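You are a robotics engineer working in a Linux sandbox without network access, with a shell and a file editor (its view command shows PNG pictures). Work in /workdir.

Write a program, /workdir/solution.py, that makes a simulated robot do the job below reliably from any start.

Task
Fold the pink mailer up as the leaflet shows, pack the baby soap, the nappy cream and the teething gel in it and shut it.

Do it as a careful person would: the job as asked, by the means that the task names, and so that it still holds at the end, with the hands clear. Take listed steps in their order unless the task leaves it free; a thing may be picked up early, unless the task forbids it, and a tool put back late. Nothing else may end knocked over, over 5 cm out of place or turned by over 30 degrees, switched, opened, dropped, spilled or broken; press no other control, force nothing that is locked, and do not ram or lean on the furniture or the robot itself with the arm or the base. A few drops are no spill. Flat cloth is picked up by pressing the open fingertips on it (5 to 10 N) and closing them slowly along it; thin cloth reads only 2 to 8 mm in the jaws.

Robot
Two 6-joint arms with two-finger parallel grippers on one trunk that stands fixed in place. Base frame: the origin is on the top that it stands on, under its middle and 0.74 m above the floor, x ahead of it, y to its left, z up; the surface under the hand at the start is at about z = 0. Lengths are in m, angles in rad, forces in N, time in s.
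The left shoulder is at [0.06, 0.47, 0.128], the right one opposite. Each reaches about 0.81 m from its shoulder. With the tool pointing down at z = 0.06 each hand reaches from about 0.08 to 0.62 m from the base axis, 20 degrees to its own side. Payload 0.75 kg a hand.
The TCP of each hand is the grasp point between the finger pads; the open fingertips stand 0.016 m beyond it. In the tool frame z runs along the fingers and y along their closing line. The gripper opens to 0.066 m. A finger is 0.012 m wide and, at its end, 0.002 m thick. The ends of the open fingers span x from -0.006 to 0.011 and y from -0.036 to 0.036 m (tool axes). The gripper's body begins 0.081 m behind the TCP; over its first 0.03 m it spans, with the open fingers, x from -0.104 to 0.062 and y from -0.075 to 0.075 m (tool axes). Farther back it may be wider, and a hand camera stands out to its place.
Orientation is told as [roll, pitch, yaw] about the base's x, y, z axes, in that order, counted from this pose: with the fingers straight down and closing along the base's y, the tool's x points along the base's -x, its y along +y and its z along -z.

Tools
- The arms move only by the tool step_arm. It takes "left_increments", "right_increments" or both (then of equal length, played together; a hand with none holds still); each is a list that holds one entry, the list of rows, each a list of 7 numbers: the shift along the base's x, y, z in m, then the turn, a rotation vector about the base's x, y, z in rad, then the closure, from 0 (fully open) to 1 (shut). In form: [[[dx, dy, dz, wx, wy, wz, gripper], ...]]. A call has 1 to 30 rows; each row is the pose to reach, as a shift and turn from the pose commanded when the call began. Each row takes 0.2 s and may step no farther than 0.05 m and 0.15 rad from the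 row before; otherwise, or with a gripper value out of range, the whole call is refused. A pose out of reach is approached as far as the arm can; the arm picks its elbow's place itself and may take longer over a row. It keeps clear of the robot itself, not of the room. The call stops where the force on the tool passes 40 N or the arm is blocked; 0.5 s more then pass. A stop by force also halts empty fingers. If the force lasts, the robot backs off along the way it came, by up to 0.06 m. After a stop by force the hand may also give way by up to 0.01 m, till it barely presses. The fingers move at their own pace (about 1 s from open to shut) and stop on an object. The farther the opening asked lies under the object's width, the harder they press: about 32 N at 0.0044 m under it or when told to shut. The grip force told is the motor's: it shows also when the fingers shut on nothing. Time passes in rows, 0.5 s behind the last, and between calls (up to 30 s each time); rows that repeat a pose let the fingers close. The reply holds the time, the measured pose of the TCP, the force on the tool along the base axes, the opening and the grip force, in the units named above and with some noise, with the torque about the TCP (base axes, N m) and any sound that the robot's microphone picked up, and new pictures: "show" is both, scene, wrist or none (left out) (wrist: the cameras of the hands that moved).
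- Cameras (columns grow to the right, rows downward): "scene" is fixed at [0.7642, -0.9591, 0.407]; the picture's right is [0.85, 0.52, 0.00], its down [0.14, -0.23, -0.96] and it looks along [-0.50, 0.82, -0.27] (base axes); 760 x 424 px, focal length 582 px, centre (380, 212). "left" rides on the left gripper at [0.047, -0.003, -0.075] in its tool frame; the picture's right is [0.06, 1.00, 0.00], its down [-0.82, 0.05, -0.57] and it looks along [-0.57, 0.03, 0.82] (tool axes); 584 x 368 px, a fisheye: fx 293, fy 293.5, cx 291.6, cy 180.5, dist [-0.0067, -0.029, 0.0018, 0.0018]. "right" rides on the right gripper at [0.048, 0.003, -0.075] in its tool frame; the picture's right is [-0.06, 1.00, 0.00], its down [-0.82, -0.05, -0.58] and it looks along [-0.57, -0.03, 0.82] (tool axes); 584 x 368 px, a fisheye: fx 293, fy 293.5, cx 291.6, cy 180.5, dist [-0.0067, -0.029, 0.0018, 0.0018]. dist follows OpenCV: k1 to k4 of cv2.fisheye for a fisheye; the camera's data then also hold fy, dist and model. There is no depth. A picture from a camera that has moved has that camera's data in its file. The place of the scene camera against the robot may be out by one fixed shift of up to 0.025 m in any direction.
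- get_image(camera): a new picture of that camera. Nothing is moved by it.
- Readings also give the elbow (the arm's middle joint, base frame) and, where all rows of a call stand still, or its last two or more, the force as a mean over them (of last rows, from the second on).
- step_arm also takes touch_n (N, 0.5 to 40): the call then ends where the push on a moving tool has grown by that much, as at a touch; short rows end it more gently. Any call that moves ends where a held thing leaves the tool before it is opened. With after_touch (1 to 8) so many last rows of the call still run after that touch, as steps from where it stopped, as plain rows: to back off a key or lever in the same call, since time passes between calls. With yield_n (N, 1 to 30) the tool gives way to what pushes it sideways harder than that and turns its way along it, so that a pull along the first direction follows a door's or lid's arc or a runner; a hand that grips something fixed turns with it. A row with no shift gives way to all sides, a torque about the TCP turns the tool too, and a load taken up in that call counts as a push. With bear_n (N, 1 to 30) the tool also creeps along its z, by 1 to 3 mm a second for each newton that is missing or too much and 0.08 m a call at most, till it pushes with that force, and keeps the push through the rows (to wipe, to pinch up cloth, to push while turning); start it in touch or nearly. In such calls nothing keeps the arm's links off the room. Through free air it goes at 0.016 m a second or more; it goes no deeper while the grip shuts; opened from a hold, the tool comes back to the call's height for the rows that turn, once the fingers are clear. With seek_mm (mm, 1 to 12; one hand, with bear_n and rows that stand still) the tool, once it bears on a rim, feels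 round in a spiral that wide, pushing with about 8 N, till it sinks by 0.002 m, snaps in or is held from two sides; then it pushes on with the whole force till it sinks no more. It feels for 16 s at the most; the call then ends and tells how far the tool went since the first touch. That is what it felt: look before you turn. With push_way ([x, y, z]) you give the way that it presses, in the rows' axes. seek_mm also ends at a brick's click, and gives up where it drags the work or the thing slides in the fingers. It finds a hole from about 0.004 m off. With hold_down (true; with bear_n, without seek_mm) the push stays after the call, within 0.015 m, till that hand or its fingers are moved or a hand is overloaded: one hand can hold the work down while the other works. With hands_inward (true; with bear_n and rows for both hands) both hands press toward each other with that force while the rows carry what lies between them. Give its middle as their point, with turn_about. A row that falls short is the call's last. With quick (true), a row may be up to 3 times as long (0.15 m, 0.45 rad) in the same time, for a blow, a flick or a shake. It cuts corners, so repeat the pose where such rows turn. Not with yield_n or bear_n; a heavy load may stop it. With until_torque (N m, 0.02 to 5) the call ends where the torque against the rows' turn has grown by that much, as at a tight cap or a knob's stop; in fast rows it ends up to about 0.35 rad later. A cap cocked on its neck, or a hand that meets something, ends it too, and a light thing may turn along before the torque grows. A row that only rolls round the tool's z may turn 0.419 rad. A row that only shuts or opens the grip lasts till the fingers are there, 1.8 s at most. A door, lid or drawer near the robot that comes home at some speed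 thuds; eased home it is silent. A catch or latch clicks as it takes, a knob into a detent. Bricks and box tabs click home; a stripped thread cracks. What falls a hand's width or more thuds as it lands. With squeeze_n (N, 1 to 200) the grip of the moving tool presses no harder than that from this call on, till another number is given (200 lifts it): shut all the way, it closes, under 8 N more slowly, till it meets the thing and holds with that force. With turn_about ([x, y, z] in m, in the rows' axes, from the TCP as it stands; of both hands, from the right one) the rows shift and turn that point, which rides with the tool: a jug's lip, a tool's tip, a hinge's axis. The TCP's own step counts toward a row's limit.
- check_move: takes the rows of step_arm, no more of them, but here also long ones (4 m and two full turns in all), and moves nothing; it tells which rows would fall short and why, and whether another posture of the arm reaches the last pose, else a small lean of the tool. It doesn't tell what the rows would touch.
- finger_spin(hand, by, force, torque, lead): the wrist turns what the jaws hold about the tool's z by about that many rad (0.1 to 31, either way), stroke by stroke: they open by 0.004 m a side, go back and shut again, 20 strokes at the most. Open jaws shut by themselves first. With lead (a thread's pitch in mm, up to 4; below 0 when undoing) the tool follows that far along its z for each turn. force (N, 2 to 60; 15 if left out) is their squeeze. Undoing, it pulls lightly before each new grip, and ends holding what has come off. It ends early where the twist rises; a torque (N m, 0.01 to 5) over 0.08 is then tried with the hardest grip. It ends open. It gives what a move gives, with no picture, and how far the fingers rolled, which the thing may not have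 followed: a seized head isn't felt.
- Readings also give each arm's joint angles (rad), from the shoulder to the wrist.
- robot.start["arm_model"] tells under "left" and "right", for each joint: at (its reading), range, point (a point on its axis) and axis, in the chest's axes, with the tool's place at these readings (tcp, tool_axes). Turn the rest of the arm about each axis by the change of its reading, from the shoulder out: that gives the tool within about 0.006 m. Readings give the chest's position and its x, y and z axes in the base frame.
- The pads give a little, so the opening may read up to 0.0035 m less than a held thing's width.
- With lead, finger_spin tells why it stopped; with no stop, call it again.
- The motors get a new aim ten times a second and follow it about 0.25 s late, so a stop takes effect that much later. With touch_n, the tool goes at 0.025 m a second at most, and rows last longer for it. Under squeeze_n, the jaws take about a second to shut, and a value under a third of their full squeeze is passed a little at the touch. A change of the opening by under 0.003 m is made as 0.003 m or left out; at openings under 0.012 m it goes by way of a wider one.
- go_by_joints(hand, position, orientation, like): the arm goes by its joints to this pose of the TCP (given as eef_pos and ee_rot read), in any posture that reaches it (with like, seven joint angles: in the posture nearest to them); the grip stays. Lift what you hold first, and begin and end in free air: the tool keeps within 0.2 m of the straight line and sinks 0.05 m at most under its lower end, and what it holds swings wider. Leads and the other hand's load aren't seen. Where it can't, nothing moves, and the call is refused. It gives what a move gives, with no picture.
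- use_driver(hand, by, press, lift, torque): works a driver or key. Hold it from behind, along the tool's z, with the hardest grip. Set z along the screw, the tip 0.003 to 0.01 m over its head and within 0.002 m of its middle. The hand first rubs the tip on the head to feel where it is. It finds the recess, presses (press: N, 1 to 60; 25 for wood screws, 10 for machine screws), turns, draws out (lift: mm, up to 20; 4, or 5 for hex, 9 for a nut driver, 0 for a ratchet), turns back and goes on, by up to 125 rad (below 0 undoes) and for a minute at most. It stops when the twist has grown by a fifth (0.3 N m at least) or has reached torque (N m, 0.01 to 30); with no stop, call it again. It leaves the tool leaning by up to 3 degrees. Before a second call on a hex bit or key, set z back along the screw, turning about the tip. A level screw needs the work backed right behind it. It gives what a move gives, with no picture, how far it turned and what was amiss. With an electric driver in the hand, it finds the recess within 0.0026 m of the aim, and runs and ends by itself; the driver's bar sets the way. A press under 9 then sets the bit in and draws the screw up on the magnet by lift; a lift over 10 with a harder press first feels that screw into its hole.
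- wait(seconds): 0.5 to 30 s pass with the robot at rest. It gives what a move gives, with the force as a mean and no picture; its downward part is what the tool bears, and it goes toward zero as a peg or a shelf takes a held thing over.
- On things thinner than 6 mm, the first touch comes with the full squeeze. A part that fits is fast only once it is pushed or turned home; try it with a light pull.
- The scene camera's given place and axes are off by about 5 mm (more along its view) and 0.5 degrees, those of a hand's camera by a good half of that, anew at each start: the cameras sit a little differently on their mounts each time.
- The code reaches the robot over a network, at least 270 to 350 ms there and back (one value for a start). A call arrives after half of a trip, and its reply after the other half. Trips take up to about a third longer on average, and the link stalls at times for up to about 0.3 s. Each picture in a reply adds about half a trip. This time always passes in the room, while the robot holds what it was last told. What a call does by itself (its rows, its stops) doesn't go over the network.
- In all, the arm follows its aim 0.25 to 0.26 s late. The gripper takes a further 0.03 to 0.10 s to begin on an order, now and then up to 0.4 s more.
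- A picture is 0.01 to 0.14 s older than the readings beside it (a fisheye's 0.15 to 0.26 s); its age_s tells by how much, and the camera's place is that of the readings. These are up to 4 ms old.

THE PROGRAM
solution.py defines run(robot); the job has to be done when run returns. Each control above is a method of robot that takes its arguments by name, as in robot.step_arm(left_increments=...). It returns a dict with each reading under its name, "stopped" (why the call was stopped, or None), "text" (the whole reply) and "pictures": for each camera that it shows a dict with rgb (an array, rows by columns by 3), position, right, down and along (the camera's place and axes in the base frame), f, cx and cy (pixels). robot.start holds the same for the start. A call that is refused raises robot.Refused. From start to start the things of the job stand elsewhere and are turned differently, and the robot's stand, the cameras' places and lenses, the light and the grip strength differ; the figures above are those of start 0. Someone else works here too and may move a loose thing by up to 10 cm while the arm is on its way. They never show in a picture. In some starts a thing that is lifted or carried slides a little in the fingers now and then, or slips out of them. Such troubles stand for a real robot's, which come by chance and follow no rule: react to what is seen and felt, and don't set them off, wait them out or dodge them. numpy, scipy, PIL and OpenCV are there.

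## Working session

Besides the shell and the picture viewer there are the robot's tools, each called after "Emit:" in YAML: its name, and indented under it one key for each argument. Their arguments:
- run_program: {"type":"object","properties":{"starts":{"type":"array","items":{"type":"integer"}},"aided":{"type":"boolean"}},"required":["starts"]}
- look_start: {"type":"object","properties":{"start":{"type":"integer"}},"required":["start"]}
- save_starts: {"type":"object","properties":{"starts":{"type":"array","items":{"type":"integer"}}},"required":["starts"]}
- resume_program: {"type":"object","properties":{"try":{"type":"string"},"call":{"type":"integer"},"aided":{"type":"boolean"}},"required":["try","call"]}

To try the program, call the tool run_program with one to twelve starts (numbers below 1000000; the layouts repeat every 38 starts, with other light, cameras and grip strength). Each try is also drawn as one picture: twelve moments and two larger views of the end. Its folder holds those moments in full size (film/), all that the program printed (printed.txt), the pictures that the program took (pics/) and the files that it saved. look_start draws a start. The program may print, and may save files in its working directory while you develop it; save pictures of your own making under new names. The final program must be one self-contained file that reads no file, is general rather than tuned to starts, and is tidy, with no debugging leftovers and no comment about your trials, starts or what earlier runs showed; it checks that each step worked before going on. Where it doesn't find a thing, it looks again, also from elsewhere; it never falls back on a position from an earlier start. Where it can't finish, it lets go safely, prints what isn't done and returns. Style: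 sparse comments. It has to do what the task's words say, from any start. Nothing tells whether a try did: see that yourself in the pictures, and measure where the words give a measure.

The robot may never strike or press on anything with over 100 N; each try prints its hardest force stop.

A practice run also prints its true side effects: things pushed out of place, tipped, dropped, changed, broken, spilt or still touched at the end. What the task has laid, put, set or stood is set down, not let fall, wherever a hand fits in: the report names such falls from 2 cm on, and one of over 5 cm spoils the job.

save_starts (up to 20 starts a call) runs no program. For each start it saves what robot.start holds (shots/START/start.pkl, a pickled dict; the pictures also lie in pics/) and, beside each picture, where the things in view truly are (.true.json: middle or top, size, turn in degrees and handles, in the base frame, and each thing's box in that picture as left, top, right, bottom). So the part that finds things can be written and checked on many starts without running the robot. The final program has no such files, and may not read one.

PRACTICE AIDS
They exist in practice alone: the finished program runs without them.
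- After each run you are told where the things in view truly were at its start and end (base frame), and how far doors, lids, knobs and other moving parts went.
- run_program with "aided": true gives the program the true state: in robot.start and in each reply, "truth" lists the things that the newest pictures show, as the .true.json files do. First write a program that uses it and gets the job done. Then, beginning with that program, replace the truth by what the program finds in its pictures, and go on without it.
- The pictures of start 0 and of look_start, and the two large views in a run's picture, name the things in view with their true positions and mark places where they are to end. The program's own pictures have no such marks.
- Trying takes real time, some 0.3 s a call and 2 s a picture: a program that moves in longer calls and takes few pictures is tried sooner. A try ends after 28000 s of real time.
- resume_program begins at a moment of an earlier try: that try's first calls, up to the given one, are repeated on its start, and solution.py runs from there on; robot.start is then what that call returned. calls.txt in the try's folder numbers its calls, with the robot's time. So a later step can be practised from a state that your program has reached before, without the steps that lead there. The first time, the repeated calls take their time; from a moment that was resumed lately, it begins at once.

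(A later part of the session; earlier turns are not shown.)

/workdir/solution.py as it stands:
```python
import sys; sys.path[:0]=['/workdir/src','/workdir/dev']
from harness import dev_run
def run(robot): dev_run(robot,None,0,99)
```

```bash
cd /workdir && cat dev/build.py; cat dev/use.sh; python3 dev/build.py; wc solution.py; sed -n 1,420p solution.py
```

```text
import glob,re
out=['"""Folds the pink mailer as its leaflet shows, packs the three baby goods in it and shuts it."""']
for f in sorted(glob.glob('/workdir/src/*.py')):
    s=open(f).read()
    if '#--\n' in s: s='\n'+s.split('#--\n',1)[1]
    out.append(s)
s='\n'.join(out)
s=re.sub(r'.*best\.why.*\n','',s)
open('/workdir/solution.py','w').write(s)
compile(s,'solution.py','exec');print(len(s.splitlines()),'lines')
#!/bin/bash
# use.sh [run first] [last]: writes the development solution.py
cd /workdir
if [ -n "$2" ]; then A="'$1',$2,${3:-99}"; grep "^STAGE $2 " runs/$1/log.txt; else A="None,0,${1:-99}"; fi
cat > solution.py <<F
import sys; sys.path[:0]=['/workdir/src','/workdir/dev']
from harness import dev_run
def run(robot): dev_run(robot,$A)
F
1459 lines
 1459  8123 66591 solution.py
"""Folds the pink mailer as its leaflet shows, packs the three baby goods in it and shuts it."""
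import re
from contextlib import suppress

import cv2
import numpy as np
from scipy.ndimage import map_coordinates
from scipy.optimize import least_squares
from scipy.spatial.transform import Rotation

MM = 0.001
DEG = np.pi / 180
EX, EY, EZ = np.eye(3)
DOWN = np.diag([-1.0, 1.0, -1.0])


class Trouble(Exception):
    """A step that could not be done."""


def vec(*v):
    return np.array(v, float)


def unit(v):
    v = np.asarray(v, float)
    return v / np.linalg.norm(v)


def cross(a, b):
    a, b = np.asarray(a), np.asarray(b)
    return a[..., [1, 2, 0]] * b[..., [2, 0, 1]] - a[..., [2, 0, 1]] * b[..., [1, 2, 0]]


def turn(w):
    t = np.sqrt(w[0] ** 2 + w[1] ** 2 + w[2] ** 2)
    if t < 1e-12:
        return np.eye(3)
    x, y, z = w[0] / t, w[1] / t, w[2] / t
    k = np.array([[0, -z, y], [z, 0, -x], [-y, x, 0]])
    return np.eye(3) + np.sin(t) * k + (1 - np.cos(t)) * k @ k


def rotvec(rot):
    v = vec(rot[2, 1] - rot[1, 2], rot[0, 2] - rot[2, 0], rot[1, 0] - rot[0, 1]) / 2
    s, c = np.sqrt(v @ v), (np.trace(rot) - 1) / 2
    if c < -0.9:
        return Rotation.from_matrix(rot).as_rotvec()
    return v if s < 1e-9 else v * np.arctan2(s, c) / s


def from_rpy(rpy):
    return Rotation.from_euler("xyz", rpy).as_matrix() @ DOWN


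def to_rpy(rot):
    return Rotation.from_matrix(rot @ DOWN).as_euler("xyz")


def wrap(a):
    return (a + np.pi) % (2 * np.pi) - np.pi


class Pose:
    def __init__(self, p=(0, 0, 0), rot=None):
        self.p = np.array(p, float)
        self.rot = np.eye(3) if rot is None else rot

    def __matmul__(self, other):
        return Pose(self.p + self.rot @ other.p, self.rot @ other.rot)

    def __call__(self, points):
        return np.asarray(points) @ self.rot.T + self.p

    def __add__(self, shift):
        return Pose(self.p + shift, self.rot)

    def inv(self):
        return Pose(-self.rot.T @ self.p, self.rot.T)

    def toward(self, other, t):
        return Pose(self.p + t * (other.p - self.p), turn(t * rotvec(other.rot @ self.rot.T)) @ self.rot)

    def ahead(self, d):
        return self + self.rot[:, 2] * d


def twist(a, b):
    return np.linalg.norm(rotvec(a.rot @ b.rot.T))


def about(point, w):
    rot = turn(w)
    return Pose(point - rot @ point, rot)


def on_table(x, y, yaw):
    return Pose((x, y, 0), turn(EZ * yaw))


JOINTS = [0, 1, 3, 4, 5, 6]
TIP = Pose((0.003, 0, 0.016))
GAP = 0.066
STIFFNESS = vec(80, 260, 230, 55, 110, 20)


class Chain:
    """Kinematics of one arm, from the model that the robot tells."""

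    def __init__(self, start, name):
        model = start["arm_model"][name]
        chest = np.round(start["chest position"], 3)
        self.at = np.array(model["at"])[JOINTS]
        self.low, self.high = np.array(model["range"])[JOINTS].T
        self.points = np.array(model["point"])[JOINTS] + chest
        self.axes = np.array([unit(model["axis"][j]) for j in JOINTS])
        self.tool = Pose(model["tcp"] + chest, Rotation.from_matrix(np.transpose(model["tool_axes"])).as_matrix())

    def links(self, q):
        frame, points, axes = Pose(), [], []
        for point, axis, change in zip(self.points, self.axes, q - self.at):
            points.append(frame(point))
            axes.append(frame.rot @ axis)
            frame = frame @ about(point, axis * change)
        return frame @ self.tool, np.array(points), np.array(axes)

    def tcp(self, q):
        return self.links(q)[0]

    def solve(self, goal, q):
        for _ in range(40):
            tcp, points, axes = self.links(q)
            err = np.r_[goal.p - tcp.p, 0.2 * rotvec(goal.rot @ tcp.rot.T)]
            if err @ err < 1e-10:
                break
            jac = np.hstack([cross(axes, tcp.p - points), 0.2 * axes])
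            step = np.linalg.solve(jac @ jac.T + 1e-5 * np.eye(6), jac @ err)
            q = np.clip(q + step * min(1, 0.4 / np.abs(step).max()), self.low + 0.02, self.high - 0.02)
        return q, np.sqrt(err @ err)

    def posture(self, goal):
        """The joints for a pose, elbow up and wrist bent down."""
        wrist = goal.ahead(-0.2).p - self.points[1]
        q = vec(np.arctan2(wrist[1], wrist[0]) * self.axes[0, 2], 0, 1.6, 0, 1.3, 0)
        for _ in range(2):
            tcp = self.tcp(q)
            swing = cross(tcp.rot[:, 2], goal.rot[:, 2])
            swing *= np.arctan2(np.linalg.norm(swing), tcp.rot[:, 2] @ goal.rot[:, 2]) / (np.linalg.norm(swing) + 1e-12)
            q = self.solve(Pose(goal.p, turn(swing) @ tcp.rot), q * vec(1, 1, 1, 1, 1, 0))[0]
        tcp, _, axes = self.links(q)
        q[5] = wrap(q[5] + rotvec(goal.rot @ tcp.rot.T) @ axes[5])
        if abs(q[3]) > (2.1 if q[4] > 0 else np.pi - 2.1):
            q[3:] = wrap(q[3] + np.pi), -q[4], wrap(q[5] + np.pi)
        return self.solve(goal, q)

    def reach(self, point, q):
        """The joints that bring the fingertips to a point with the wrist as it is."""
        for _ in range(20):
            tcp, points, axes = self.links(q)
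            tip = (tcp @ TIP).p
            if np.linalg.norm(point - tip) < 1e-5:
                break
            jac = cross(axes, tip - points)[:3]
            step = np.linalg.solve(jac @ jac.T + 1e-4 * np.eye(3), jac @ (point - tip))
            q = np.clip(q + np.r_[np.clip(step, -0.3, 0.3), 0, 0, 0], self.low + 0.05, self.high - 0.05)
        return q

    def loads(self, q, push):
        tcp, points, axes = self.links(q)
        weight = np.zeros(6)
        for n, mass, centre in ((2, 0.8, 0.3 * points[1] + 0.7 * points[2]),
                                (3, 0.75, 0.15 * points[2] + 0.85 * points[3]),
                                (5, 0.75, tcp.ahead(-0.125).p)):
            weight[:n] += (cross(centre - points[:n], -9.81 * mass * EZ) * axes[:n]).sum(1)
        return weight, cross(axes, (tcp @ TIP).p - points) @ push


class Hand:
    """One arm. Its poses are the true ones of the point between the fingertips."""

    def __init__(self, start, name):
        self.name = name
        self.side = 1 if name == "left" else -1
        self.chain = Chain(start, name)
        self.offsets, self.base, self.mount = np.zeros(6), np.zeros(3), np.zeros(6)
        self.balance = None
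        self.read(start)
        self.grip = 0.0
        self.adrift, self.stopped = True, False
        self.rebase()

    def read(self, reply):
        self.told = Pose(reply[self.name + "_eef_pos"], from_rpy(reply[self.name + "_ee_rot"]))
        self.q_told = self.chain.solve(self.told, np.array(reply[self.name + "_joint angles"])[JOINTS])[0]
        self.force = np.array(reply[self.name + "_contact_force"])
        self.gap = reply[self.name + "_finger_gap"]

    def rebase(self):
        self.sent = self.told
        self.q = self.q_told + self.offsets
        self.aim, self.push = self.now, np.zeros(3)
        self.slide = np.zeros(6)
        self.trim = np.zeros(6)

    @property
    def now(self):
        return self.chain.tcp(self.q_told + self.offsets) @ TIP + self.base

    def command(self, aim, push, near=None):
        """The pose to ask for so that the sagging, sticking joints end at the aim."""
        q, miss = self.chain.solve(aim @ TIP.inv() + -self.base, self.q if near is None else near)
        if miss > 0.01:
            raise Trouble(f"the {self.name} hand cannot reach {aim.p.round(3).tolist()}, joints {q.round(2).tolist()}")
        self.slide = np.clip(self.slide + (q - self.q) / 0.002, -1, 1)
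        self.q, self.aim, self.push = q, aim, push
        weight, effort = self.chain.loads(q, push)
        sag = vec(0, 2.7, 2.6, 15, 14, 0) * weight
        stick = vec(1.5, 6, 8, 3.5, 3.5, 3.5) + vec(0, 1, 0, 0, 0, 0) * np.abs(weight)
        return self.chain.tcp(q - self.offsets + self.trim + (stick * self.slide - sag) / 1000 + effort / STIFFNESS)


class Arms:
    """Collects rows for both hands and plays them."""

    def __init__(self, robot):
        self.robot = robot
        self.left, self.right = self.hands = [Hand(robot.start, n) for n in ("left", "right")]
        self.rows = []
        self.clicks = 0

    def hand(self, side):
        return self.left if side > 0 else self.right

    def call(self, tool, **args):
        reply = getattr(self.robot, tool)(**args)
        self.clicks += sum(line.count("click") for line in reply["text"].splitlines() if line.startswith("heard"))
        if "left_eef_pos" in reply:
            for hand in self.hands:
                hand.read(reply)
        return reply

    def move(self, *goals, speed=0.12, spin=0.55, rows=1):
        """Each goal is (hand, pose or None[, grip or None[, push]])."""
        plan = {}
        for hand, pose, grip, push in ((tuple(g) + (None, None))[:4] for g in goals):
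            pose = hand.aim if pose is None else pose
            plan[hand] = (hand.aim, pose, hand.push, np.zeros(3) if push is None else np.asarray(push, float),
                          hand.grip, hand.grip if grip is None else grip)
            rows = max(rows, np.linalg.norm(pose.p - hand.aim.p) / speed / 0.2, twist(pose, hand.aim) / spin / 0.2)
        rows = int(np.ceil(rows - 1e-6))
        for t in np.arange(1, rows + 1) / rows:
            row = {}
            for hand, (a, b, push_a, push_b, grip_a, grip_b) in plan.items():
                hand.grip = grip_a + t * (grip_b - grip_a)
                row[hand] = (hand.command(a.toward(b, t), push_a + t * (push_b - push_a)), hand.grip, hand.q)
            self.rows.append(row)

    def travel(self, hand, pose, grip=None, speed=0.16):
        """Like move, but the wrist goes by its joints into the posture that suits the pose."""
        start, q0, grip0 = hand.aim.p, hand.q, hand.grip
        q1 = hand.chain.posture(pose @ TIP.inv() + -hand.base)[0]
        n = int(max(np.linalg.norm(pose.p - start) / speed / 0.2, np.abs(q1 - q0)[3:].sum() / 0.14)) + 1
        for t in np.arange(1, n + 1) / n:
            q = hand.chain.reach(start + t * (pose.p - start) - hand.base, np.r_[hand.q[:3], (q0 + t * (q1 - q0))[3:]])
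            hand.grip = grip0 if grip is None else grip0 + t * (grip - grip0)
            aim = pose if t == 1 else hand.chain.tcp(q) @ TIP + hand.base
            self.rows.append({hand: (hand.command(aim, np.zeros(3), q), hand.grip, hand.q)})

    def filled(self, rows):
        """The rows with an entry for both hands in each, in steps that the robot accepts."""
        last = {h: (h.sent, next((row[h][1] for row in rows if h in row), h.grip), h.q_told) for h in self.hands}
        for row in rows:
            row = {**last, **row}
            n = max(int(max(np.linalg.norm(row[h][0].p - last[h][0].p) / 0.048, twist(row[h][0], last[h][0]) / 0.13)) + 1 for h in row)
            for k in range(1, n + 1):
                yield {h: (last[h][0].toward(row[h][0], k / n), *row[h][1:]) for h in row}
            last = row

    def play(self, carrying=False, retries=5):
        used = [h for h in self.hands if any(h in row for row in self.rows)]
        rows, self.rows = list(self.filled(self.rows)), []
        while rows:
            n = 1
            while n < min(30, len(rows)) and all(twist(rows[n][h][0], h.sent) < 1.6 for h in used):
                n += 1
            before = {h: h.told for h in self.hands}
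            reply = self.call("step_arm", **{
                h.name + "_increments": [[np.r_[row[h][0].p - h.sent.p, rotvec(row[h][0].rot @ h.sent.rot.T),
                                                np.clip(row[h][1], 0, 1)].tolist() for row in rows[:n]]] for h in used})
            why = reply["stopped"] or "".join(re.findall("out of reach.*", reply["text"]))
            for h in self.hands:
                if h in used:
                    h.sent, h.adrift = (h.told, True) if why else (rows[n - 1][h][0], h.adrift)
                elif reply["stopped"]:
                    h.sent, h.adrift = before[h], True
            if why:
                done = min([n] + [int(k) for k in re.findall(r"row (\d+)", why)]) - 1
                if retries and self.resume(rows[done:], used, why, carrying):
                    return self.play(carrying, retries - 1)
                for h in self.hands:
                    if h in used or reply["stopped"]:
                        h.stopped = h.stopped or h in used
                        h.rebase()
                raise Trouble(f"a move was stopped ({why})")
            rows = rows[n:]

    def resume(self, rows, hands, why, carrying):
        """Goes on after a harmless stop; a stretched wrist gets past that place by its joints."""
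        if "posture" in why:
            rows = rows[min(2, len(rows) - 1):]
            for h in hands:
                h.sent = rows[0][h][0]
        elif carrying or "left the tool" not in why:
            return False
        try:
            for h in hands:
                self.anchor(h, rows[0][h][2])
        except self.robot.Refused:
            return False
        self.rows = rows
        return True

    def anchor(self, hand, like=None):
        """After a stop the pose that the robot aims at is unknown; a move by the joints sets it anew."""
        self.play()
        if hand.adrift:
            self.call("go_by_joints", hand=hand.name, position=hand.sent.p.tolist(), orientation=to_rpy(hand.sent.rot).tolist(),
                      like=np.insert(hand.q_told if like is None else like, 2, 0).tolist())
            hand.adrift = False

    def go(self, *goals, **how):
        self.move(*goals, **how)
        self.play()

    def relax(self, hand, push=(0, 0, 0)):
        """The hand stays where it has got to, and pushes with just this force."""
        hand.q, hand.aim = hand.q_told + hand.offsets, hand.now
        hand.slide, hand.trim = np.zeros(6), np.zeros(6)
        self.go((hand, None, None, push))

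    def settle(self, *hands, within=0.0008, tries=3):
        """In free air, trims the commands till the hands stand at their aims."""
        self.play()
        for _ in range(tries):
            off = [h for h in hands if np.linalg.norm(h.now.p - h.aim.p) > within]
            if not off:
                break
            for h in off:
                err = h.q - h.q_told - h.offsets
                big = np.abs(err) > vec(1, 1, 1.2, 3, 2.5, 6) / 1000
                same = np.sign(err) * h.slide > 0.5
                h.slide = np.where(big & ~same, 0.7 * np.sign(err), h.slide)
                h.trim = np.clip(h.trim + 0.8 * err * big, -0.02, 0.02)
            self.go(*[(h, None, None, h.push) for h in off], rows=2)


def tool(fingers, camera):
    """The rotation with the fingers along one direction and the hand's camera toward another."""
    z = unit(fingers)
    y = unit(cross(z, camera))
    return np.column_stack([cross(y, z), y, z])


class View:
    """A picture with its camera."""

    def __init__(self, data, hand=None):
        self.rgb = data["rgb"]
        u, _, vt = np.linalg.svd(np.column_stack([data["right"], data["down"], data["along"]]))
        self.pose = Pose(data["position"], u @ vt)
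        self.f = vec(data["f"], data.get("fy", data["f"]))
        self.c = vec(data["cx"], data["cy"])
        self.k = np.array(data["dist"]) if data.get("model") == "fisheye" else None
        self.hand = hand
        if hand:
            self.q, self.gap = hand.q_told, hand.gap
            self.in_tool = hand.told.inv() @ self.pose
            self.pose = self.placed(hand.offsets, hand.base, hand.mount)

    def placed(self, offsets, base, mount):
        return self.hand.chain.tcp(self.q + offsets) @ Pose(self.in_tool.p + mount[:3], turn(mount[3:]) @ self.in_tool.rot) + base

    def bulge(self, t):
        t = t * t
        return 1 + t * (self.k[0] + t * (self.k[1] + t * (self.k[2] + t * self.k[3])))

    def lens(self, x):
        if self.k is None:
            return x[..., :2] / np.maximum(x[..., 2:], 1e-3) * self.f + self.c
        r = np.hypot(x[..., 0], x[..., 1]) + 1e-12
        t = np.minimum(np.arctan2(r, x[..., 2]), 1.7)
        return x[..., :2] * (t * self.bulge(t) / r)[..., None] * self.f + self.c

    def project(self, points):
        return self.lens(self.pose.inv()(points))

    def rays(self, uv):
        m = (np.asarray(uv, float) - self.c) / self.f
        d = np.hypot(m[..., 0], m[..., 1]) + 1e-12
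        t = np.arctan(d)
        if self.k is not None:
            for _ in range(8):
                t = d / self.bulge(t)
        return np.concatenate([m * (np.sin(t) / d)[..., None], np.cos(t)[..., None]], -1) @ self.pose.rot.T

    def at_height(self, uv, z):
        d = self.rays(uv)
        return self.pose.p + d * (z - self.pose.p[2]) / np.minimum(d[..., 2:], -1e-3)


# The die line in mm. x runs from the lid to the front wall; "+" and "-" tell the sign of y.
def mirrored(half):
    return half + [(x, -y) for x, y in reversed(half) if y]


def die_line():
    """name: (parent, a point of the crease, the way from the crease into the panel, outline)"""
    notch = [(106, 0), (107, 4.5), (109.3, 8), (113, 10.4), (117, 11)]
    round_end = [(-263, 83), (-270, 81.6), (-276, 77.7), (-280, 72), (-281, 65)]
    ear = [(59.3, 95), (116, 95), (114.4, 121), (99, 146.3), (63, 146.3), (59.5, 142.5)]
```

```bash
cd /workdir && sed -n 420,990p solution.py
```

```text
    ear = [(59.3, 95), (116, 95), (114.4, 121), (99, 146.3), (63, 146.3), (59.5, 142.5)]
    wing = [(-120, 87), (-125.6, 104), (-134.5, 116.3), (-149.5, 128.8), (-166, 138.4), (-202.3, 138.4), (-220, 87)]
    parts = {
        "floor": (None, (0, 0), (1, 0), mirrored([(56.5, 98.3), (-56.5, 98.3)])),
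        "front": ("floor", (56.5, 0), (1, 0), mirrored(notch + [(117, 95), (56.5, 95)])),
        "back": ("floor", (-56.5, 0), (-1, 0), mirrored([(-56.5, 95), (-117.6, 95), (-117.6, 87)])),
        "lid": ("back", (-117.6, 0), (-1, 0), mirrored([(-117.6, 87), (-220, 87), (-227.4, 87)])),
        "tuck": ("lid", (-227.4, 0), (-1, 0), mirrored([(-227.4, 83)] + round_end)),
    }
    for s, k in (("+", 1), ("-", -1)):
        for name, parent, crease, outline in (
                ("front ear", "front", (88, 95), ear),
                ("back ear", "back", (-88, 95), [(-x, y) for x, y in ear]),
                ("wing", "lid", (-184, 87), wing),
                ("outer", "floor", (0, 98.3), [(58, 98.3), (58, 159.3), (-58, 159.3), (-58, 98.3)]),
                ("top", "outer" + s, (0, 159.3), [(54, 159.3), (54, 166.1), (-54, 166.1), (-54, 159.3)]),
                ("inner", "top" + s, (0, 166.1), [(54, 166.1), (51, 224), (-51, 224), (-54, 166.1)])):
            parts[name + s] = (parent, (crease[0], k * crease[1]), (0, k), [(x, k * y) for x, y in outline])
    return parts


def dense(corners, step=4 * MM):
    return np.vstack([a + np.outer(np.linspace(0, 1, int(np.linalg.norm(b - a) / step) + 1, endpoint=False), b - a)
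                      for a, b in zip(corners, np.roll(corners, -1, 0))])


class Panel:
    def __init__(self, parent, crease, way, outline):
        self.parent = parent
        self.crease = vec(*crease, 1.5) * MM
        self.way = vec(*way, 0)
        self.axis = cross(self.way, EZ)
        self.outline = dense(np.array([(x, y, 1.5) for x, y in outline]) * MM)


PANELS = {name: Panel(*data) for name, data in die_line().items()}
SIGN = {1: "+", -1: "-"}


class Mailer:
    """Where the mailer lies and how far each crease is bent, in degrees."""
    colour = "pink"

    def __init__(self, pose, bend=None):
        self.pose = pose
        self.bend = {**dict.fromkeys(PANELS, 0.0), **(bend or {})}

    def bent(self, bend):
        return Mailer(self.pose, {**self.bend, **bend})

    def frame(self, name):
        panel = PANELS[name]
        if panel.parent is None:
            return self.pose
        return self.frame(panel.parent) @ about(panel.crease, panel.axis * self.bend[name] * DEG)

    def faces(self, eye):
        for name, panel in PANELS.items():
            frame = self.frame(name)
            yield frame(panel.outline + np.copysign(1.5 * MM, frame.inv()(eye)[2]) * EZ)

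    def placed(self, pose):
        return Mailer(pose, self.bend)

    def play(self, name):
        """By how many degrees a crease may have given."""
        if self.frame(name).rot[2, 2] > 0.995 and name != "lid":
            return 0.4
        return 0.8 if name.startswith(("outer", "top", "inner")) and self.bend["inner" + name[-1]] > 80 else 3.0

    def spot(self, name, angle, out, along=0.0, inside=0.0):
        """A point of a panel bent so far, the way out from its crease and the normal of its inner face."""
        panel, frame = PANELS[name], self.bent({name: angle}).frame(name)
        point = panel.crease + (panel.way * out + np.abs(panel.axis) * along + EZ * inside) * MM
        return frame(point), frame.rot @ panel.way, frame.rot[:, 2]

    def at(self, x, y, z):
        return self.pose(vec(x, y, z) * MM)

    def holds(self, point):
        return (np.abs(self.pose.inv()(point)[:2]) < (0.06, 0.1)).all()

    def way(self, x, y, z):
        return self.pose.rot @ vec(x, y, z)

    def tool(self, fingers, camera):
        return self.pose.rot @ tool(fingers, camera)

    def slanted(self, side, down):
        """A tool that points in from one side, with its camera below it."""
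        return self.tool((0, -side, -np.tan(down * DEG)), -EZ)


class Packet:
    """A carton; its pose is that of the middle of its foot, with x along it."""

    def __init__(self, name, colour, size, pose=None):
        self.name, self.colour, self.size, self.pose = name, colour, np.array(size), pose or Pose()
        square = np.array([(1, 1, 1), (1, 1, -1), (1, -1, -1), (1, -1, 1)])
        self.sides = [dense((np.roll(square, k, 1) * s + EZ) * self.size / 2, 2.5 * MM) for k in range(3) for s in (1, -1)]

    def faces(self, eye):
        return map(self.pose, self.sides)

    def placed(self, pose):
        return Packet(self.name, self.colour, self.size, pose)


GOODS = (Packet("teething gel", "green", (0.075, 0.026, 0.018)),
         Packet("nappy cream", "blue", (0.085, 0.028, 0.020)),
         Packet("baby soap", "yellow", (0.066, 0.044, 0.020)))


def grown(mask, size):
    return cv2.dilate(mask.astype(np.uint8), np.ones((size, size), np.uint8)) > 0


def opened(mask, size):
    return grown(~grown(~mask, size), size)


def patches(mask):
    count, labels = cv2.connectedComponents(grown(mask, 7).astype(np.uint8))
    sizes = np.bincount(labels[opened(mask, 2)], minlength=count)
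    return [np.argwhere((labels == k) & mask)[:, ::-1] for k in np.flatnonzero(sizes > 40) if k]


def hulls(mask):
    filled = np.zeros(mask.shape, np.uint8)
    for patch in patches(mask):
        cv2.fillConvexPoly(filled, cv2.convexHull(patch.astype(np.int32)), 1)
    return filled > 0


def sample(image, uv, outside=0.0):
    return map_coordinates(image.astype(np.float32), [uv[..., 1], uv[..., 0]], order=1, cval=outside)


def nudged(thing, x, y, yaw):
    return thing.placed(Pose(thing.pose.p + (x, y, 0), turn(EZ * yaw) @ thing.pose.rot))


class Picture(View):
    """A view sorted by colours; what is dark may be an arm that hides something."""

    def __init__(self, data, hand=None):
        super().__init__(data, hand)
        self.sort()

    def sort(self):
        rgb = cv2.GaussianBlur(self.rgb.astype(np.float32), (0, 0), 1.0) + 4
        red, blue = np.log(rgb[..., 0] / rgb[..., 1]), np.log(rgb[..., 2] / rgb[..., 1])
        card = (red > 0.12) & (blue > -0.08) & (red + blue > 0.18) & (rgb[..., 0] > 110)
        if getattr(self.hand, "balance", None) is None and card.sum() > 2000:
            self.hand.balance = vec(222, 176, 189) / np.median(rgb[card], 0)
        r, g, b = np.moveaxis(rgb * (1 if self.hand.balance is None else self.hand.balance), 2, 0)
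        red, blue, magenta = np.log(r / g), np.log(b / g), r + b - 2 * g
        glare = (rgb[..., 0] > 240) & (rgb[..., 0] > rgb[..., 1] + 12) & (rgb[..., 2] > rgb[..., 1] - 6)
        pale = (rgb[..., 1] > 235) & (rgb[..., 2] < rgb[..., 1] - 16) & (rgb[..., 0] < rgb[..., 1] + 8)
        least, most = np.min((r, g, b), 0), np.max((r, g, b), 0)
        self.white = least > 205
        shaded = (red > 0.33) & (blue > -0.15) & (r > g + 16)
        pink = opened((red > 0.12) & (blue > -0.07) & (red + blue > 0.17) & (r > 75) | shaded | glare, 3)
        yellow = (blue < -0.16) & (red < np.minimum(-0.25 * blue, 0.18)) & (g > 90) | (blue < -0.6) & (red < -0.38 * blue) & (g > 35)
        self.dark = opened((most < 70) & (most < least + 18), 7) | self.fingers()
        self.masks = {"pink": grown(pink, 3) & (magenta > 0.5 * cv2.dilate(magenta, np.ones((7, 7)))) & ~self.dark,
                      "yellow": hulls(yellow & (red > 0.2 * blue) | pale),
                      "blue": hulls((red < -0.14) & ((blue > 0.06) & (b > 80) & (b > r + 35) | (blue > 0.3) & (b > r + 22))),
                      "green": hulls((red < -0.15) & (blue < -0.1) & (g > r + 12))}

    def fingers(self):
        corners = np.array([(7, -1, 1), (7, 3, 1), (-6, -1, 0), (-31, -1, -60), (-26, -1, -90), (-26, 60, -100), (20, 22, -58), (5, 60, -85)])
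        seen = [self.lens((self.in_tool.inv() @ TIP)((corners * MM + EY * self.gap / 2) * (1, s, 1) - self.hand.mount[:3])) for s in (1, -1)]
        return self.cover([cv2.convexHull(uv.astype(np.float32))[:, 0] for uv in seen])

    def cover(self, loops, shrink=1):
        mask = np.zeros(self.rgb[::shrink, ::shrink].shape[:2], np.uint8)
        for loop in loops:
            cv2.fillPoly(mask, [np.round(loop * 8 / shrink).astype(np.int32)], 1, shift=3)
        return mask > 0

    def loops(self, thing, camera=None):
        camera = camera or self.pose
        faces = list(thing.faces(camera.p))
        return np.split(self.lens(camera.inv()(np.vstack(faces))), np.cumsum([len(f) for f in faces])[:-1])

    def spots(self, packet):
        """The places on the table where a packet's colour is seen."""
        places = [self.at_height(patch.mean(0), 0.018) for patch in patches(self.masks[packet.colour])]
        return [p for p in places if -0.2 < p[0] < 0.42 and -0.35 < p[1] < 0.5]

    def overlap(self, thing):
        """How many pixels of the thing's outline have its colour, and how many plainly have not."""
        cover, mask = self.cover(self.loops(thing), 2), self.masks[thing.colour][::2, ::2]
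        return vec((cover & mask).sum(), (cover & ~mask & ~(self.dark | self.white)[::2, ::2]).sum())

    def edges(self, loops, colour, span):
        """For the points of an outline: which lie free, their normals, and how far along these the edge is seen."""
        uv = np.vstack(loops)
        normals = []
        for loop in loops:
            along = np.roll(loop, -1, 0) - np.roll(loop, 1, 0)
            normal = along[:, ::-1] * (1, -1)
            normals.append(normal * np.sign((normal * loop).sum()) / (np.hypot(*along.T)[:, None] + 1e-9))
        normals = np.vstack(normals)
        cover, hidden = self.cover(loops), grown(self.dark, 7)
        blocked = sample(cover, uv + 2.5 * normals) + sample(cover, uv + 5 * normals) + sample(hidden, uv, 1)
        free = np.flatnonzero((blocked < 0.1) & (sample(cover, uv - 5 * normals) > 0.9))
        uv, normals = uv[free], normals[free]
        offsets = np.arange(-span, span + 1.0)
        line = uv[:, None] + normals[:, None] * offsets[:, None]
        soft = cv2.GaussianBlur(self.masks[colour].astype(np.float32), (0, 0), 1.5)
        level = sample(soft, line) - 0.5
        slope = level[:, :-1] - level[:, 1:]
        steepest = sample(np.hypot(*np.gradient(soft)), line)[:, 1:]
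        found = (level[:, :-1] > 0) & (level[:, 1:] <= 0) & (slope > 0.85 * steepest) & (sample(hidden, line, 1)[:, 1:] == 0)
        gaps = np.where(found, offsets[:-1] + level[:, :-1] / np.maximum(slope, 1e-3), np.inf)
        return free, normals, gaps[np.arange(len(gaps)), np.abs(gaps).argmin(1)]


def fit(pictures, model, x, spans, slack=1.0):
    """Moves an outline onto the edges seen. model(x, picture) gives the thing and the camera, x counts in
    standard deviations. Returns x, its deviations, and for each picture the matched and the free points."""
    n = len(x)
    x = np.r_[x, np.zeros(6 * len(pictures))]

    def loops(x, k):
        thing, camera = model(x[:n], pictures[k])
        play = x[n + 6 * k:n + 6 * k + 6] * slack
        return pictures[k].loops(thing, Pose(camera.p + 0.5 * MM * play[:3], turn(0.002 * play[3:]) @ camera.rot))
    for span in spans:
        rows, gaps, counts = [], [], []
        for k, picture in enumerate(pictures):
            outline = loops(x, k)
            free, normals, gap = picture.edges(outline, model(x[:n], picture)[0].colour, span)
            near = np.isfinite(gap)
            row = np.zeros((near.sum(), len(x)))
            for j in [*range(n), *range(n + 6 * k, n + 6 * k + 6)]:
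                moved = np.vstack(loops(x + 1e-3 * np.eye(len(x))[j], k)) - np.vstack(outline)
                row[:, j] = 1e3 * (moved[free] * normals).sum(1)[near]
            rows.append(row)
            gaps.append(gap[near])
            counts.append(((np.abs(gap) < 2.5).sum(), len(gap)))
        rows, gaps, step = np.vstack(rows), np.concatenate(gaps), np.zeros(len(x))
        for scale in np.array([1, 0.5, 0.25, 0.25, 0.25]) * span:
            weighted = rows.T * 0.2 / (1 + ((gaps - rows @ step) / scale) ** 2) / max(1, span / 4) ** 2
            spread = np.linalg.inv(weighted @ rows + np.eye(len(x)))
            step = spread @ (weighted @ gaps - x)
        x = x + step
    return x[:n], np.sqrt(np.diag(spread))[:n], np.array(counts)


def likeness(pictures, thing):
    return sum(picture.overlap(thing) @ (1, -1) for picture in pictures)


def search(pictures, guesses, step):
    """The best of the guesses, each slid and turned on the table for as long as it fits better."""
    found = []
    for thing in sorted(guesses, key=lambda thing: -likeness(pictures, thing))[:3]:
        best = likeness(pictures, thing)
        for size in (1, 0.5, 0.25, 0.12):
            for _ in range(12):
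                before = best
                for move in np.vstack([np.eye(3), -np.eye(3)]) * (step, step, 0.2) * size:
                    score = likeness(pictures, nudged(thing, *move))
                    if score > best:
                        best, thing = score, nudged(thing, *move)
                if best == before:
                    break
        found.append((best, thing))
    return max(found, key=lambda pair: pair[0])[1]


def calibrate(pictures, box):
    """Finds the errors of the joints' readings, the arms' bases and the cameras' mounts from views of the flat mailer."""
    spread = vec(25, 12, 12, 50, 35, 50, 4, 4, 2, 2, 2, 2, 4, 4, 4) / 1000

    def errors(x, hand):
        return np.split((x[3:18] if hand.side > 0 else x[18:]) * spread, (6, 9))

    def model(x, picture):
        return nudged(box, *x[:3] * (0.03, 0.03, 0.2)), picture.placed(*errors(x, picture.hand))
    x = fit(pictures[:2], model, np.zeros(33), (30, 30, 20, 12, 6))[0]
    x, _, counts = fit(pictures, model, x, (30, 20, 12, 6, 4, 4))
    for picture in pictures:
        picture.hand.offsets, picture.hand.base, picture.hand.mount = errors(x, picture.hand)
    return model(x, pictures[0])[0], counts


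def track(pictures, box, loose):
    """Fits the mailer to the pictures, as the first one's hand sees it. The loose creases may be at any angle.
    Returns it, the share of its outline that was found, and how far its place may be off."""
    for name in loose * 2:
        tried = [box] + [box.bent({name: a}) for a in np.arange(-40, 121, 8.0)]
        scores = np.array([likeness(pictures, guess) for guess in tried])
        box = tried[np.argmax(scores - [3 * abs(guess.bend[name] - box.bend[name]) for guess in tried])]
    spread = np.array([10 if name in loose else box.play(name) for name in PANELS])

    def model(x, picture):
        moved = nudged(box, *x[:3] * (0.008, 0.008, 0.05) + x[3:6] * (0.0015, 0.0015, 0.006) * (picture.hand is not pictures[0].hand))
        return moved.bent({name: box.bend[name] + d for name, d in zip(PANELS, x[6:] * spread)}), picture.pose
    x, deviations, counts = fit(pictures, model, np.zeros(6 + len(PANELS)), (24, 16, 10, 6, 4, 4))
    return model(x, pictures[0])[0], counts[:, 0].sum() / (counts[:, 1].sum() + 20), (deviations[:3] * (0.008, 0.008, 0.005)).max()


def find_packet(pictures, packet):
    """Where a packet lies, on whichever face, or None."""
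    spots = [p for picture in pictures for p in picture.spots(packet)]
    if not spots:
        return None
    ways = [Packet(packet.name, packet.colour, np.sort(packet.size)[list(order)]) for order in ((2, 1, 0), (2, 0, 1))]
    ways = [search(pictures, [way.placed(on_table(*p[:2], yaw) + 3.5 * MM * EZ) for p in spots for yaw in np.arange(8) * np.pi / 8], 0.008)
            for way in ways]
    best = ways[int(likeness(pictures, ways[1]) > 1.15 * likeness(pictures, ways[0]))]

    def model(x, picture):
        return nudged(best, *x * (0.005, 0.005, 0.15)), picture.pose
    x, _, counts = fit(pictures, model, np.zeros(3), (6, 4, 4), 0)
    best = model(x, pictures[0])[0]
    right, wrong = sum(picture.overlap(best) for picture in pictures)
    return best if right > 30 + 2 * wrong and counts[:, 0].sum() > 20 else None


def touching(point, normal, rot):
    """The hand's pose with the foremost corner of its shut fingertips, seen along the normal, at the point's level."""
    return Pose(point - normal * (5.5 * abs(rot[:, 0] @ normal) + 2 * abs(rot[:, 1] @ normal)) * MM, rot)


def steps(a, b, step=10):
    return np.linspace(a, b, int(np.ceil(abs(b - a) / step)) + 1)[1:]


def arc(radius, angle):
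    return vec(98.3, 1.5) + radius * vec(np.cos(angle * DEG), np.sin(angle * DEG))


def need(fact, otherwise):
    if not fact:
        raise Trouble(otherwise)


class Skills:
    """What the hands can do to the card. Lengths on the mailer are in mm, its angles in degrees."""

    def __init__(self, robot):
        self.arms = Arms(robot)
        self.left, self.right = self.arms.hands
        self.box = None

    def picture(self, hand):
        self.arms.play()
        return Picture(self.arms.call("get_image", camera=hand.name)["pictures"][hand.name], hand)

    def look(self, hand, *loose, views=(0, 0.04, 0.08)):
        """Measures the mailer anew for a hand that is in free air, from farther off too while in doubt."""
        arms, start = self.arms, hand.aim
        arms.anchor(hand)
        pictures = [self.picture(hand), self.picture(arms.hand(-hand.side))]
        for farther in views:
            if farther:
                arms.travel(hand, start.ahead(-farther / 2) + farther * EZ)
                pictures.append(self.picture(hand))
            box, share, doubt = track(pictures, self.box, loose)
            if share < 0.6:
                near = np.linspace(-0.1, 0.1, 7)
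                guess = search(pictures, [nudged(self.box, x, y, a) for x in near for y in near for a in (-0.3, 0, 0.3)], 0.012)
                box, share, doubt = max((box, share, doubt), track(pictures, guess, loose), key=lambda found: found[1])
            if share > 0.68 and doubt < 1.5 * MM:
                break
        if farther:
            arms.travel(hand, start)
        need(share > 0.45, "the mailer was not seen")
        self.box.pose, self.box.bend = box.pose, box.bend
        return pictures[0]

    def land(self, hand, pose):
        """Lowers the hand on what lies at the pose's height, and leaves it just touching."""
        arms = self.arms
        arms.move((hand, pose + 7 * MM * EZ))
        arms.settle(hand)
        arms.go((hand, pose + 4 * MM * EZ))
        for z in np.arange(3.2, -14, -0.8) * MM:
            before = hand.now.p[2]
            arms.go((hand, pose + z * EZ))
            if hand.now.p[2] > before - 0.3 * MM and hand.force[2] > 4:
                arms.relax(hand)
                return
        raise Trouble("nothing was felt under the hand")

    def press(self, hand, spot, fingers, camera, grip, force=25):
        pose = touching(self.box.at(*spot), -EZ, self.box.tool(fingers, camera))
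        pose += abs(pose.rot[2, 1]) * (1 - grip) * GAP / 2 * EZ
        self.arms.travel(hand, pose.ahead(-0.09), grip)
        self.land(hand, pose)
        spot = hand.now.p
        for share in (0.3, 0.7, 1, 1):
            self.arms.relax(hand, -share * force * EZ + 1000 * (spot - hand.now.p) * (1, 1, 0))

    def withdraw(self, *hands, by=0.09):
        self.arms.move(*[(h, h.now + 5 * MM * EZ) for h in hands], rows=3)
        self.arms.move(*[(h, h.aim.ahead(-by)) for h in hands])
        for hand in hands:
            self.arms.anchor(hand)

    def set_free(self, hand):
        """After a mishap: sets down what the hand carries, loosens its grip and draws it back."""
        arms = self.arms
        arms.rows, hand.stopped = [], False
        arms.relax(hand)
        if hand.grip > 0.9 and 0.015 < hand.gap < 0.06:
            while hand.force[2] < 6 and hand.aim.p[2] > 0:
                arms.go((hand, hand.aim + -3 * MM * EZ))
        arms.go((hand, None, max(0, 0.85 - hand.gap / GAP)), rows=4)
        self.withdraw(hand, by=0.09 if hand.now.p[2] < 0.1 else 0.03)

    def slide(self, goal):
        arms, box = self.arms, self.box
        back, out = box.pose.rot.T, 112 if box.bend["back"] < 20 else 150
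        for hand in arms.hands:
            self.press(hand, (12, out * hand.side, 3), back @ (0.05, -0.4 * hand.side, -1), back @ EY * hand.side, 1, 6)
        holds = {h: (box.pose.inv()(h.aim.p), h.aim.rot) for h in arms.hands}
        far = max(np.linalg.norm(goal(p) - box.pose(p)) for p, _ in holds.values())
        for t in steps(0, 1, 0.01 / (far + 0.01)):
            poses = {h: Pose(box.pose.toward(goal, t)(p), rot) for h, (p, rot) in holds.items()}
            arms.move(*[(h, pose, None, 3.5 * unit(pose.p - h.aim.p + 1e-9) - 6 * EZ) for h, pose in poses.items()])
        arms.play()
        box.pose = goal
        self.withdraw(*arms.hands)

    def pry(self, hand, name, length=51.4, along=8, force=11):
        """Lifts a wing with one fingertip: by friction on its edge, or from below once there is a slit."""
        arms, box = self.arms, self.box
        edge, out, _ = box.spot(name, 0, length, along)
        rot = tool(-0.7 * out - EZ, box.way(-1, 0, 0))
        other = rot[:, 1] * np.sign(rot[2, 1]) * 0.3 * GAP
        start = Pose(edge + 3 * MM * out + other, rot)
        arms.travel(hand, start + 0.04 * EZ, 0.4)
        self.land(hand, start)
        felt = hand.now
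        if box.bend[name] > 7:
            arms.move((hand, felt + 0.22 * min(box.bend[name], 18) * MM * EZ), rows=3)
            for a in steps(0, 100):
                point, out, _ = box.spot(name, a, length - 10, along)
                arms.move((hand, felt + (point + other - start.p)), rows=2)
        else:
            for push in (6, 6, 9, 9, force, force):
                arms.go((hand, felt, None, -push * out - 2.5 * EZ))
                felt += out * ((hand.now.p - felt.p) @ out)
            felt = hand.now
            for a in (0.7, 1.5, 3, 5, *steps(5, 45, 4)):
                point, out, _ = box.spot(name, a, length, along)
                arms.go((hand, felt + (point - edge), None, -force * out))
                length += (hand.now.p - hand.aim.p) @ out / MM
                if length < 42:
                    break
        arms.go((hand, hand.aim + 0.03 * out), rows=4)
        box.bend[name] = max(0, 0.6 * (a - 15))

    def pinch(self, hand, name, out, along, slant, camera, back, grip):
        """Grips a panel with the fingers in its plane; returns the hand's pose in the panel's frame."""
        arms, box = self.arms, self.box
        point, way, normal = box.spot(name, box.bend[name], out, along)
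        crease = box.frame(name).rot @ np.abs(PANELS[name].axis)
        fingers = -way * np.cos(slant * DEG) + crease * np.sin(slant * DEG)
        side = cross(normal, fingers)
        pose = Pose(point, tool(fingers, side * np.sign(side @ box.way(*camera))))
        arms.travel(hand, pose.ahead(-back), grip)
        arms.move((hand, pose), speed=0.08)
        arms.settle(hand)
        arms.go((hand, None, 1), rows=5)
        if not 0.9 * MM < hand.gap < 8 * MM:
            arms.move((hand, None, grip), rows=4)
            arms.go((hand, pose.ahead(-back)))
            raise Trouble(f"the fingers missed the {name} panel")
        return box.frame(name).inv() @ pose

    def carry(self, hand, name, hold, bend):
        start = dict(self.box.bend)
        for t in steps(0, 1, 6 / max(abs(bend[k] - start[k]) for k in bend)):
            self.box.bend.update({k: start[k] + t * (bend[k] - start[k]) for k in bend})
            self.arms.move((hand, self.box.frame(name) @ hold))

    def crease(self, hand, name, along, rot, start, gap=0.0, top=152):
        """Bends a raised wall far over, so that it springs back to upright."""
        arms, box = self.arms, self.box

        def behind(angle, force):
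            point, _, normal = box.spot(name, angle, 52, along, -1.5)
            jaws = rot(angle)[:, 1]
            pose = Pose(point + jaws * np.sign(jaws @ normal) * gap / 2, rot(angle)) if gap else touching(point, normal, rot(angle))
            return hand, pose, 1 - gap / GAP, force * normal
        for a in steps(start, 135):
            box.bend[name] = max(a, box.bend[name])
            arms.move(behind(a, 3 * (a > 85)), speed=0.08)
        arms.play()
        _, far, _, normal = behind(top, 1)
        for force in [6, 9, 14, 19] + [24] * 14:
            arms.relax(hand, force * normal)
            if (hand.now.p - far.p) @ normal > 0:
                break
        arms.relax(hand, hand.push * 0.4)
        for a in steps(150, 70):
            box.bend[name] = max(a, 88)
            arms.move(behind(a, 0), speed=0.06)

    def flap(self, name):
        """Turns an ear or a wing in with one finger, squeezes it flat against its wall and leaves that wall upright."""
        arms, box = self.arms, self.box
        end, side = np.sign(PANELS[name].crease[:2])
        hand, hinge = arms.hand(side), abs(PANELS[name].crease[1]) / MM
        heights, slopes, wide, last = ((18, 41), (35, 21), 43, 45) if "ear" in name else ((108, 112), (22, 22), 60, 85)

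        def at(inside, y, stage=1.0, gap=wide):
            point = box.at(end * (56.5 - inside + gap / 2), side * (hinge + y), np.interp(stage, (0, 1), heights))
            return hand, Pose(point, box.slanted(side, np.interp(stage, (0, 1), slopes))), 1 - gap * MM / GAP
        first = min(box.bend[name], 0) - 30
        arms.travel(hand, at(46 * np.sin(first * DEG), 72, 0)[1] + 0.04 * EZ, at(0, 0)[2])
        for a in (first, *steps(first, last)):
            box.bend[name] = max(a + 10, -20)
            arms.move(at(44 * np.sin(a * DEG), 44 * np.cos(a * DEG), 0), speed=0.06)
        box.bend[name] = 92
        arms.move(at(0.7 * wide, 5, 0.5), speed=0.06)
        arms.move(at(30, -22), speed=0.06)
        arms.go(at(22, -22, gap=40), rows=3)
        arms.go((hand, None, 1), rows=8)
        squeezed = hand.gap / MM
        arms.move(at(36, -22, gap=36), rows=8)
        arms.move(at(36, 10, gap=36), speed=0.04)
        arms.go(at(36, 65))
        if not 3.2 < squeezed < 8:
            box.bend[name] = 20
            raise Trouble(f"the {name} did not fold")

    def astride(self, side, y, z, lean=0.0, gap=0.0, x=0.0):
        """The goal for a hand over a side wall, told by the place of its outer fingertip."""
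        s, c = np.sin(lean * DEG), np.cos(lean * DEG)
        pose = Pose(self.box.at(x, side * (y - c * gap / 2), z + s * gap / 2), self.box.tool((-0.17, -side * s, -c), (-1, 0, 0)))
        return self.arms.hand(side), pose, 1 - gap * MM / GAP

    def let_go(self, side):
        self.arms.move((self.arms.hand(side), None, 0.5), rows=4)
        self.arms.move(self.astride(side, 112, 76, 12, 33))
        self.arms.anchor(self.arms.hand(side))

    def seat(self, side):
        arms, hand = self.arms, self.arms.hand(side)
        arms.move(self.astride(side, 93, 78, 15), rows=4)
        self.land(hand, self.astride(side, 93, 65, 15)[1])
        for force in (8, 15, 22, 24):
            arms.relax(hand, -force * EZ)
        arms.move(self.astride(side, 93, 78, 15), rows=3)
        arms.go((hand, hand.aim + self.box.way(0.02, 0.09 * side, 0.04)))

    def shift(self, hand, goal):
        hold, start = self.box.pose.inv() @ hand.aim, self.box.pose
        for t in steps(0, 1, 0.1):
            self.box.pose = start.toward(goal, t)
            self.arms.move((hand, self.box.pose @ hold))
        self.arms.play()
        for force in (6, 6, 10, 14):
            self.arms.relax(hand, -force * EZ)

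    def corner(self, lid, tuck, off=0.0):
        """The goal with one fingertip on the outside of the lid and one on the outside of the tuck flap."""
        box = self.box.bent({"lid": lid})
        (a, _, down), (b, _, back) = box.spot("lid", lid, 86, -40, -4), box.spot("tuck", tuck, 34, -40, -4)
        push = np.interp(lid, (0, 15), (0, 1.3)) * down + np.interp(tuck, (50 if lid < 67.5 else 100, 108), (0, 3.6)) * back
        jaws, along = unit(b - a), box.way(0, 1, 0)
        inward, slant = cross(along, jaws), np.interp(lid, (20, 50), (64, 48))
        fingers = inward * np.cos(slant * DEG) + along * np.sin(slant * DEG)
```

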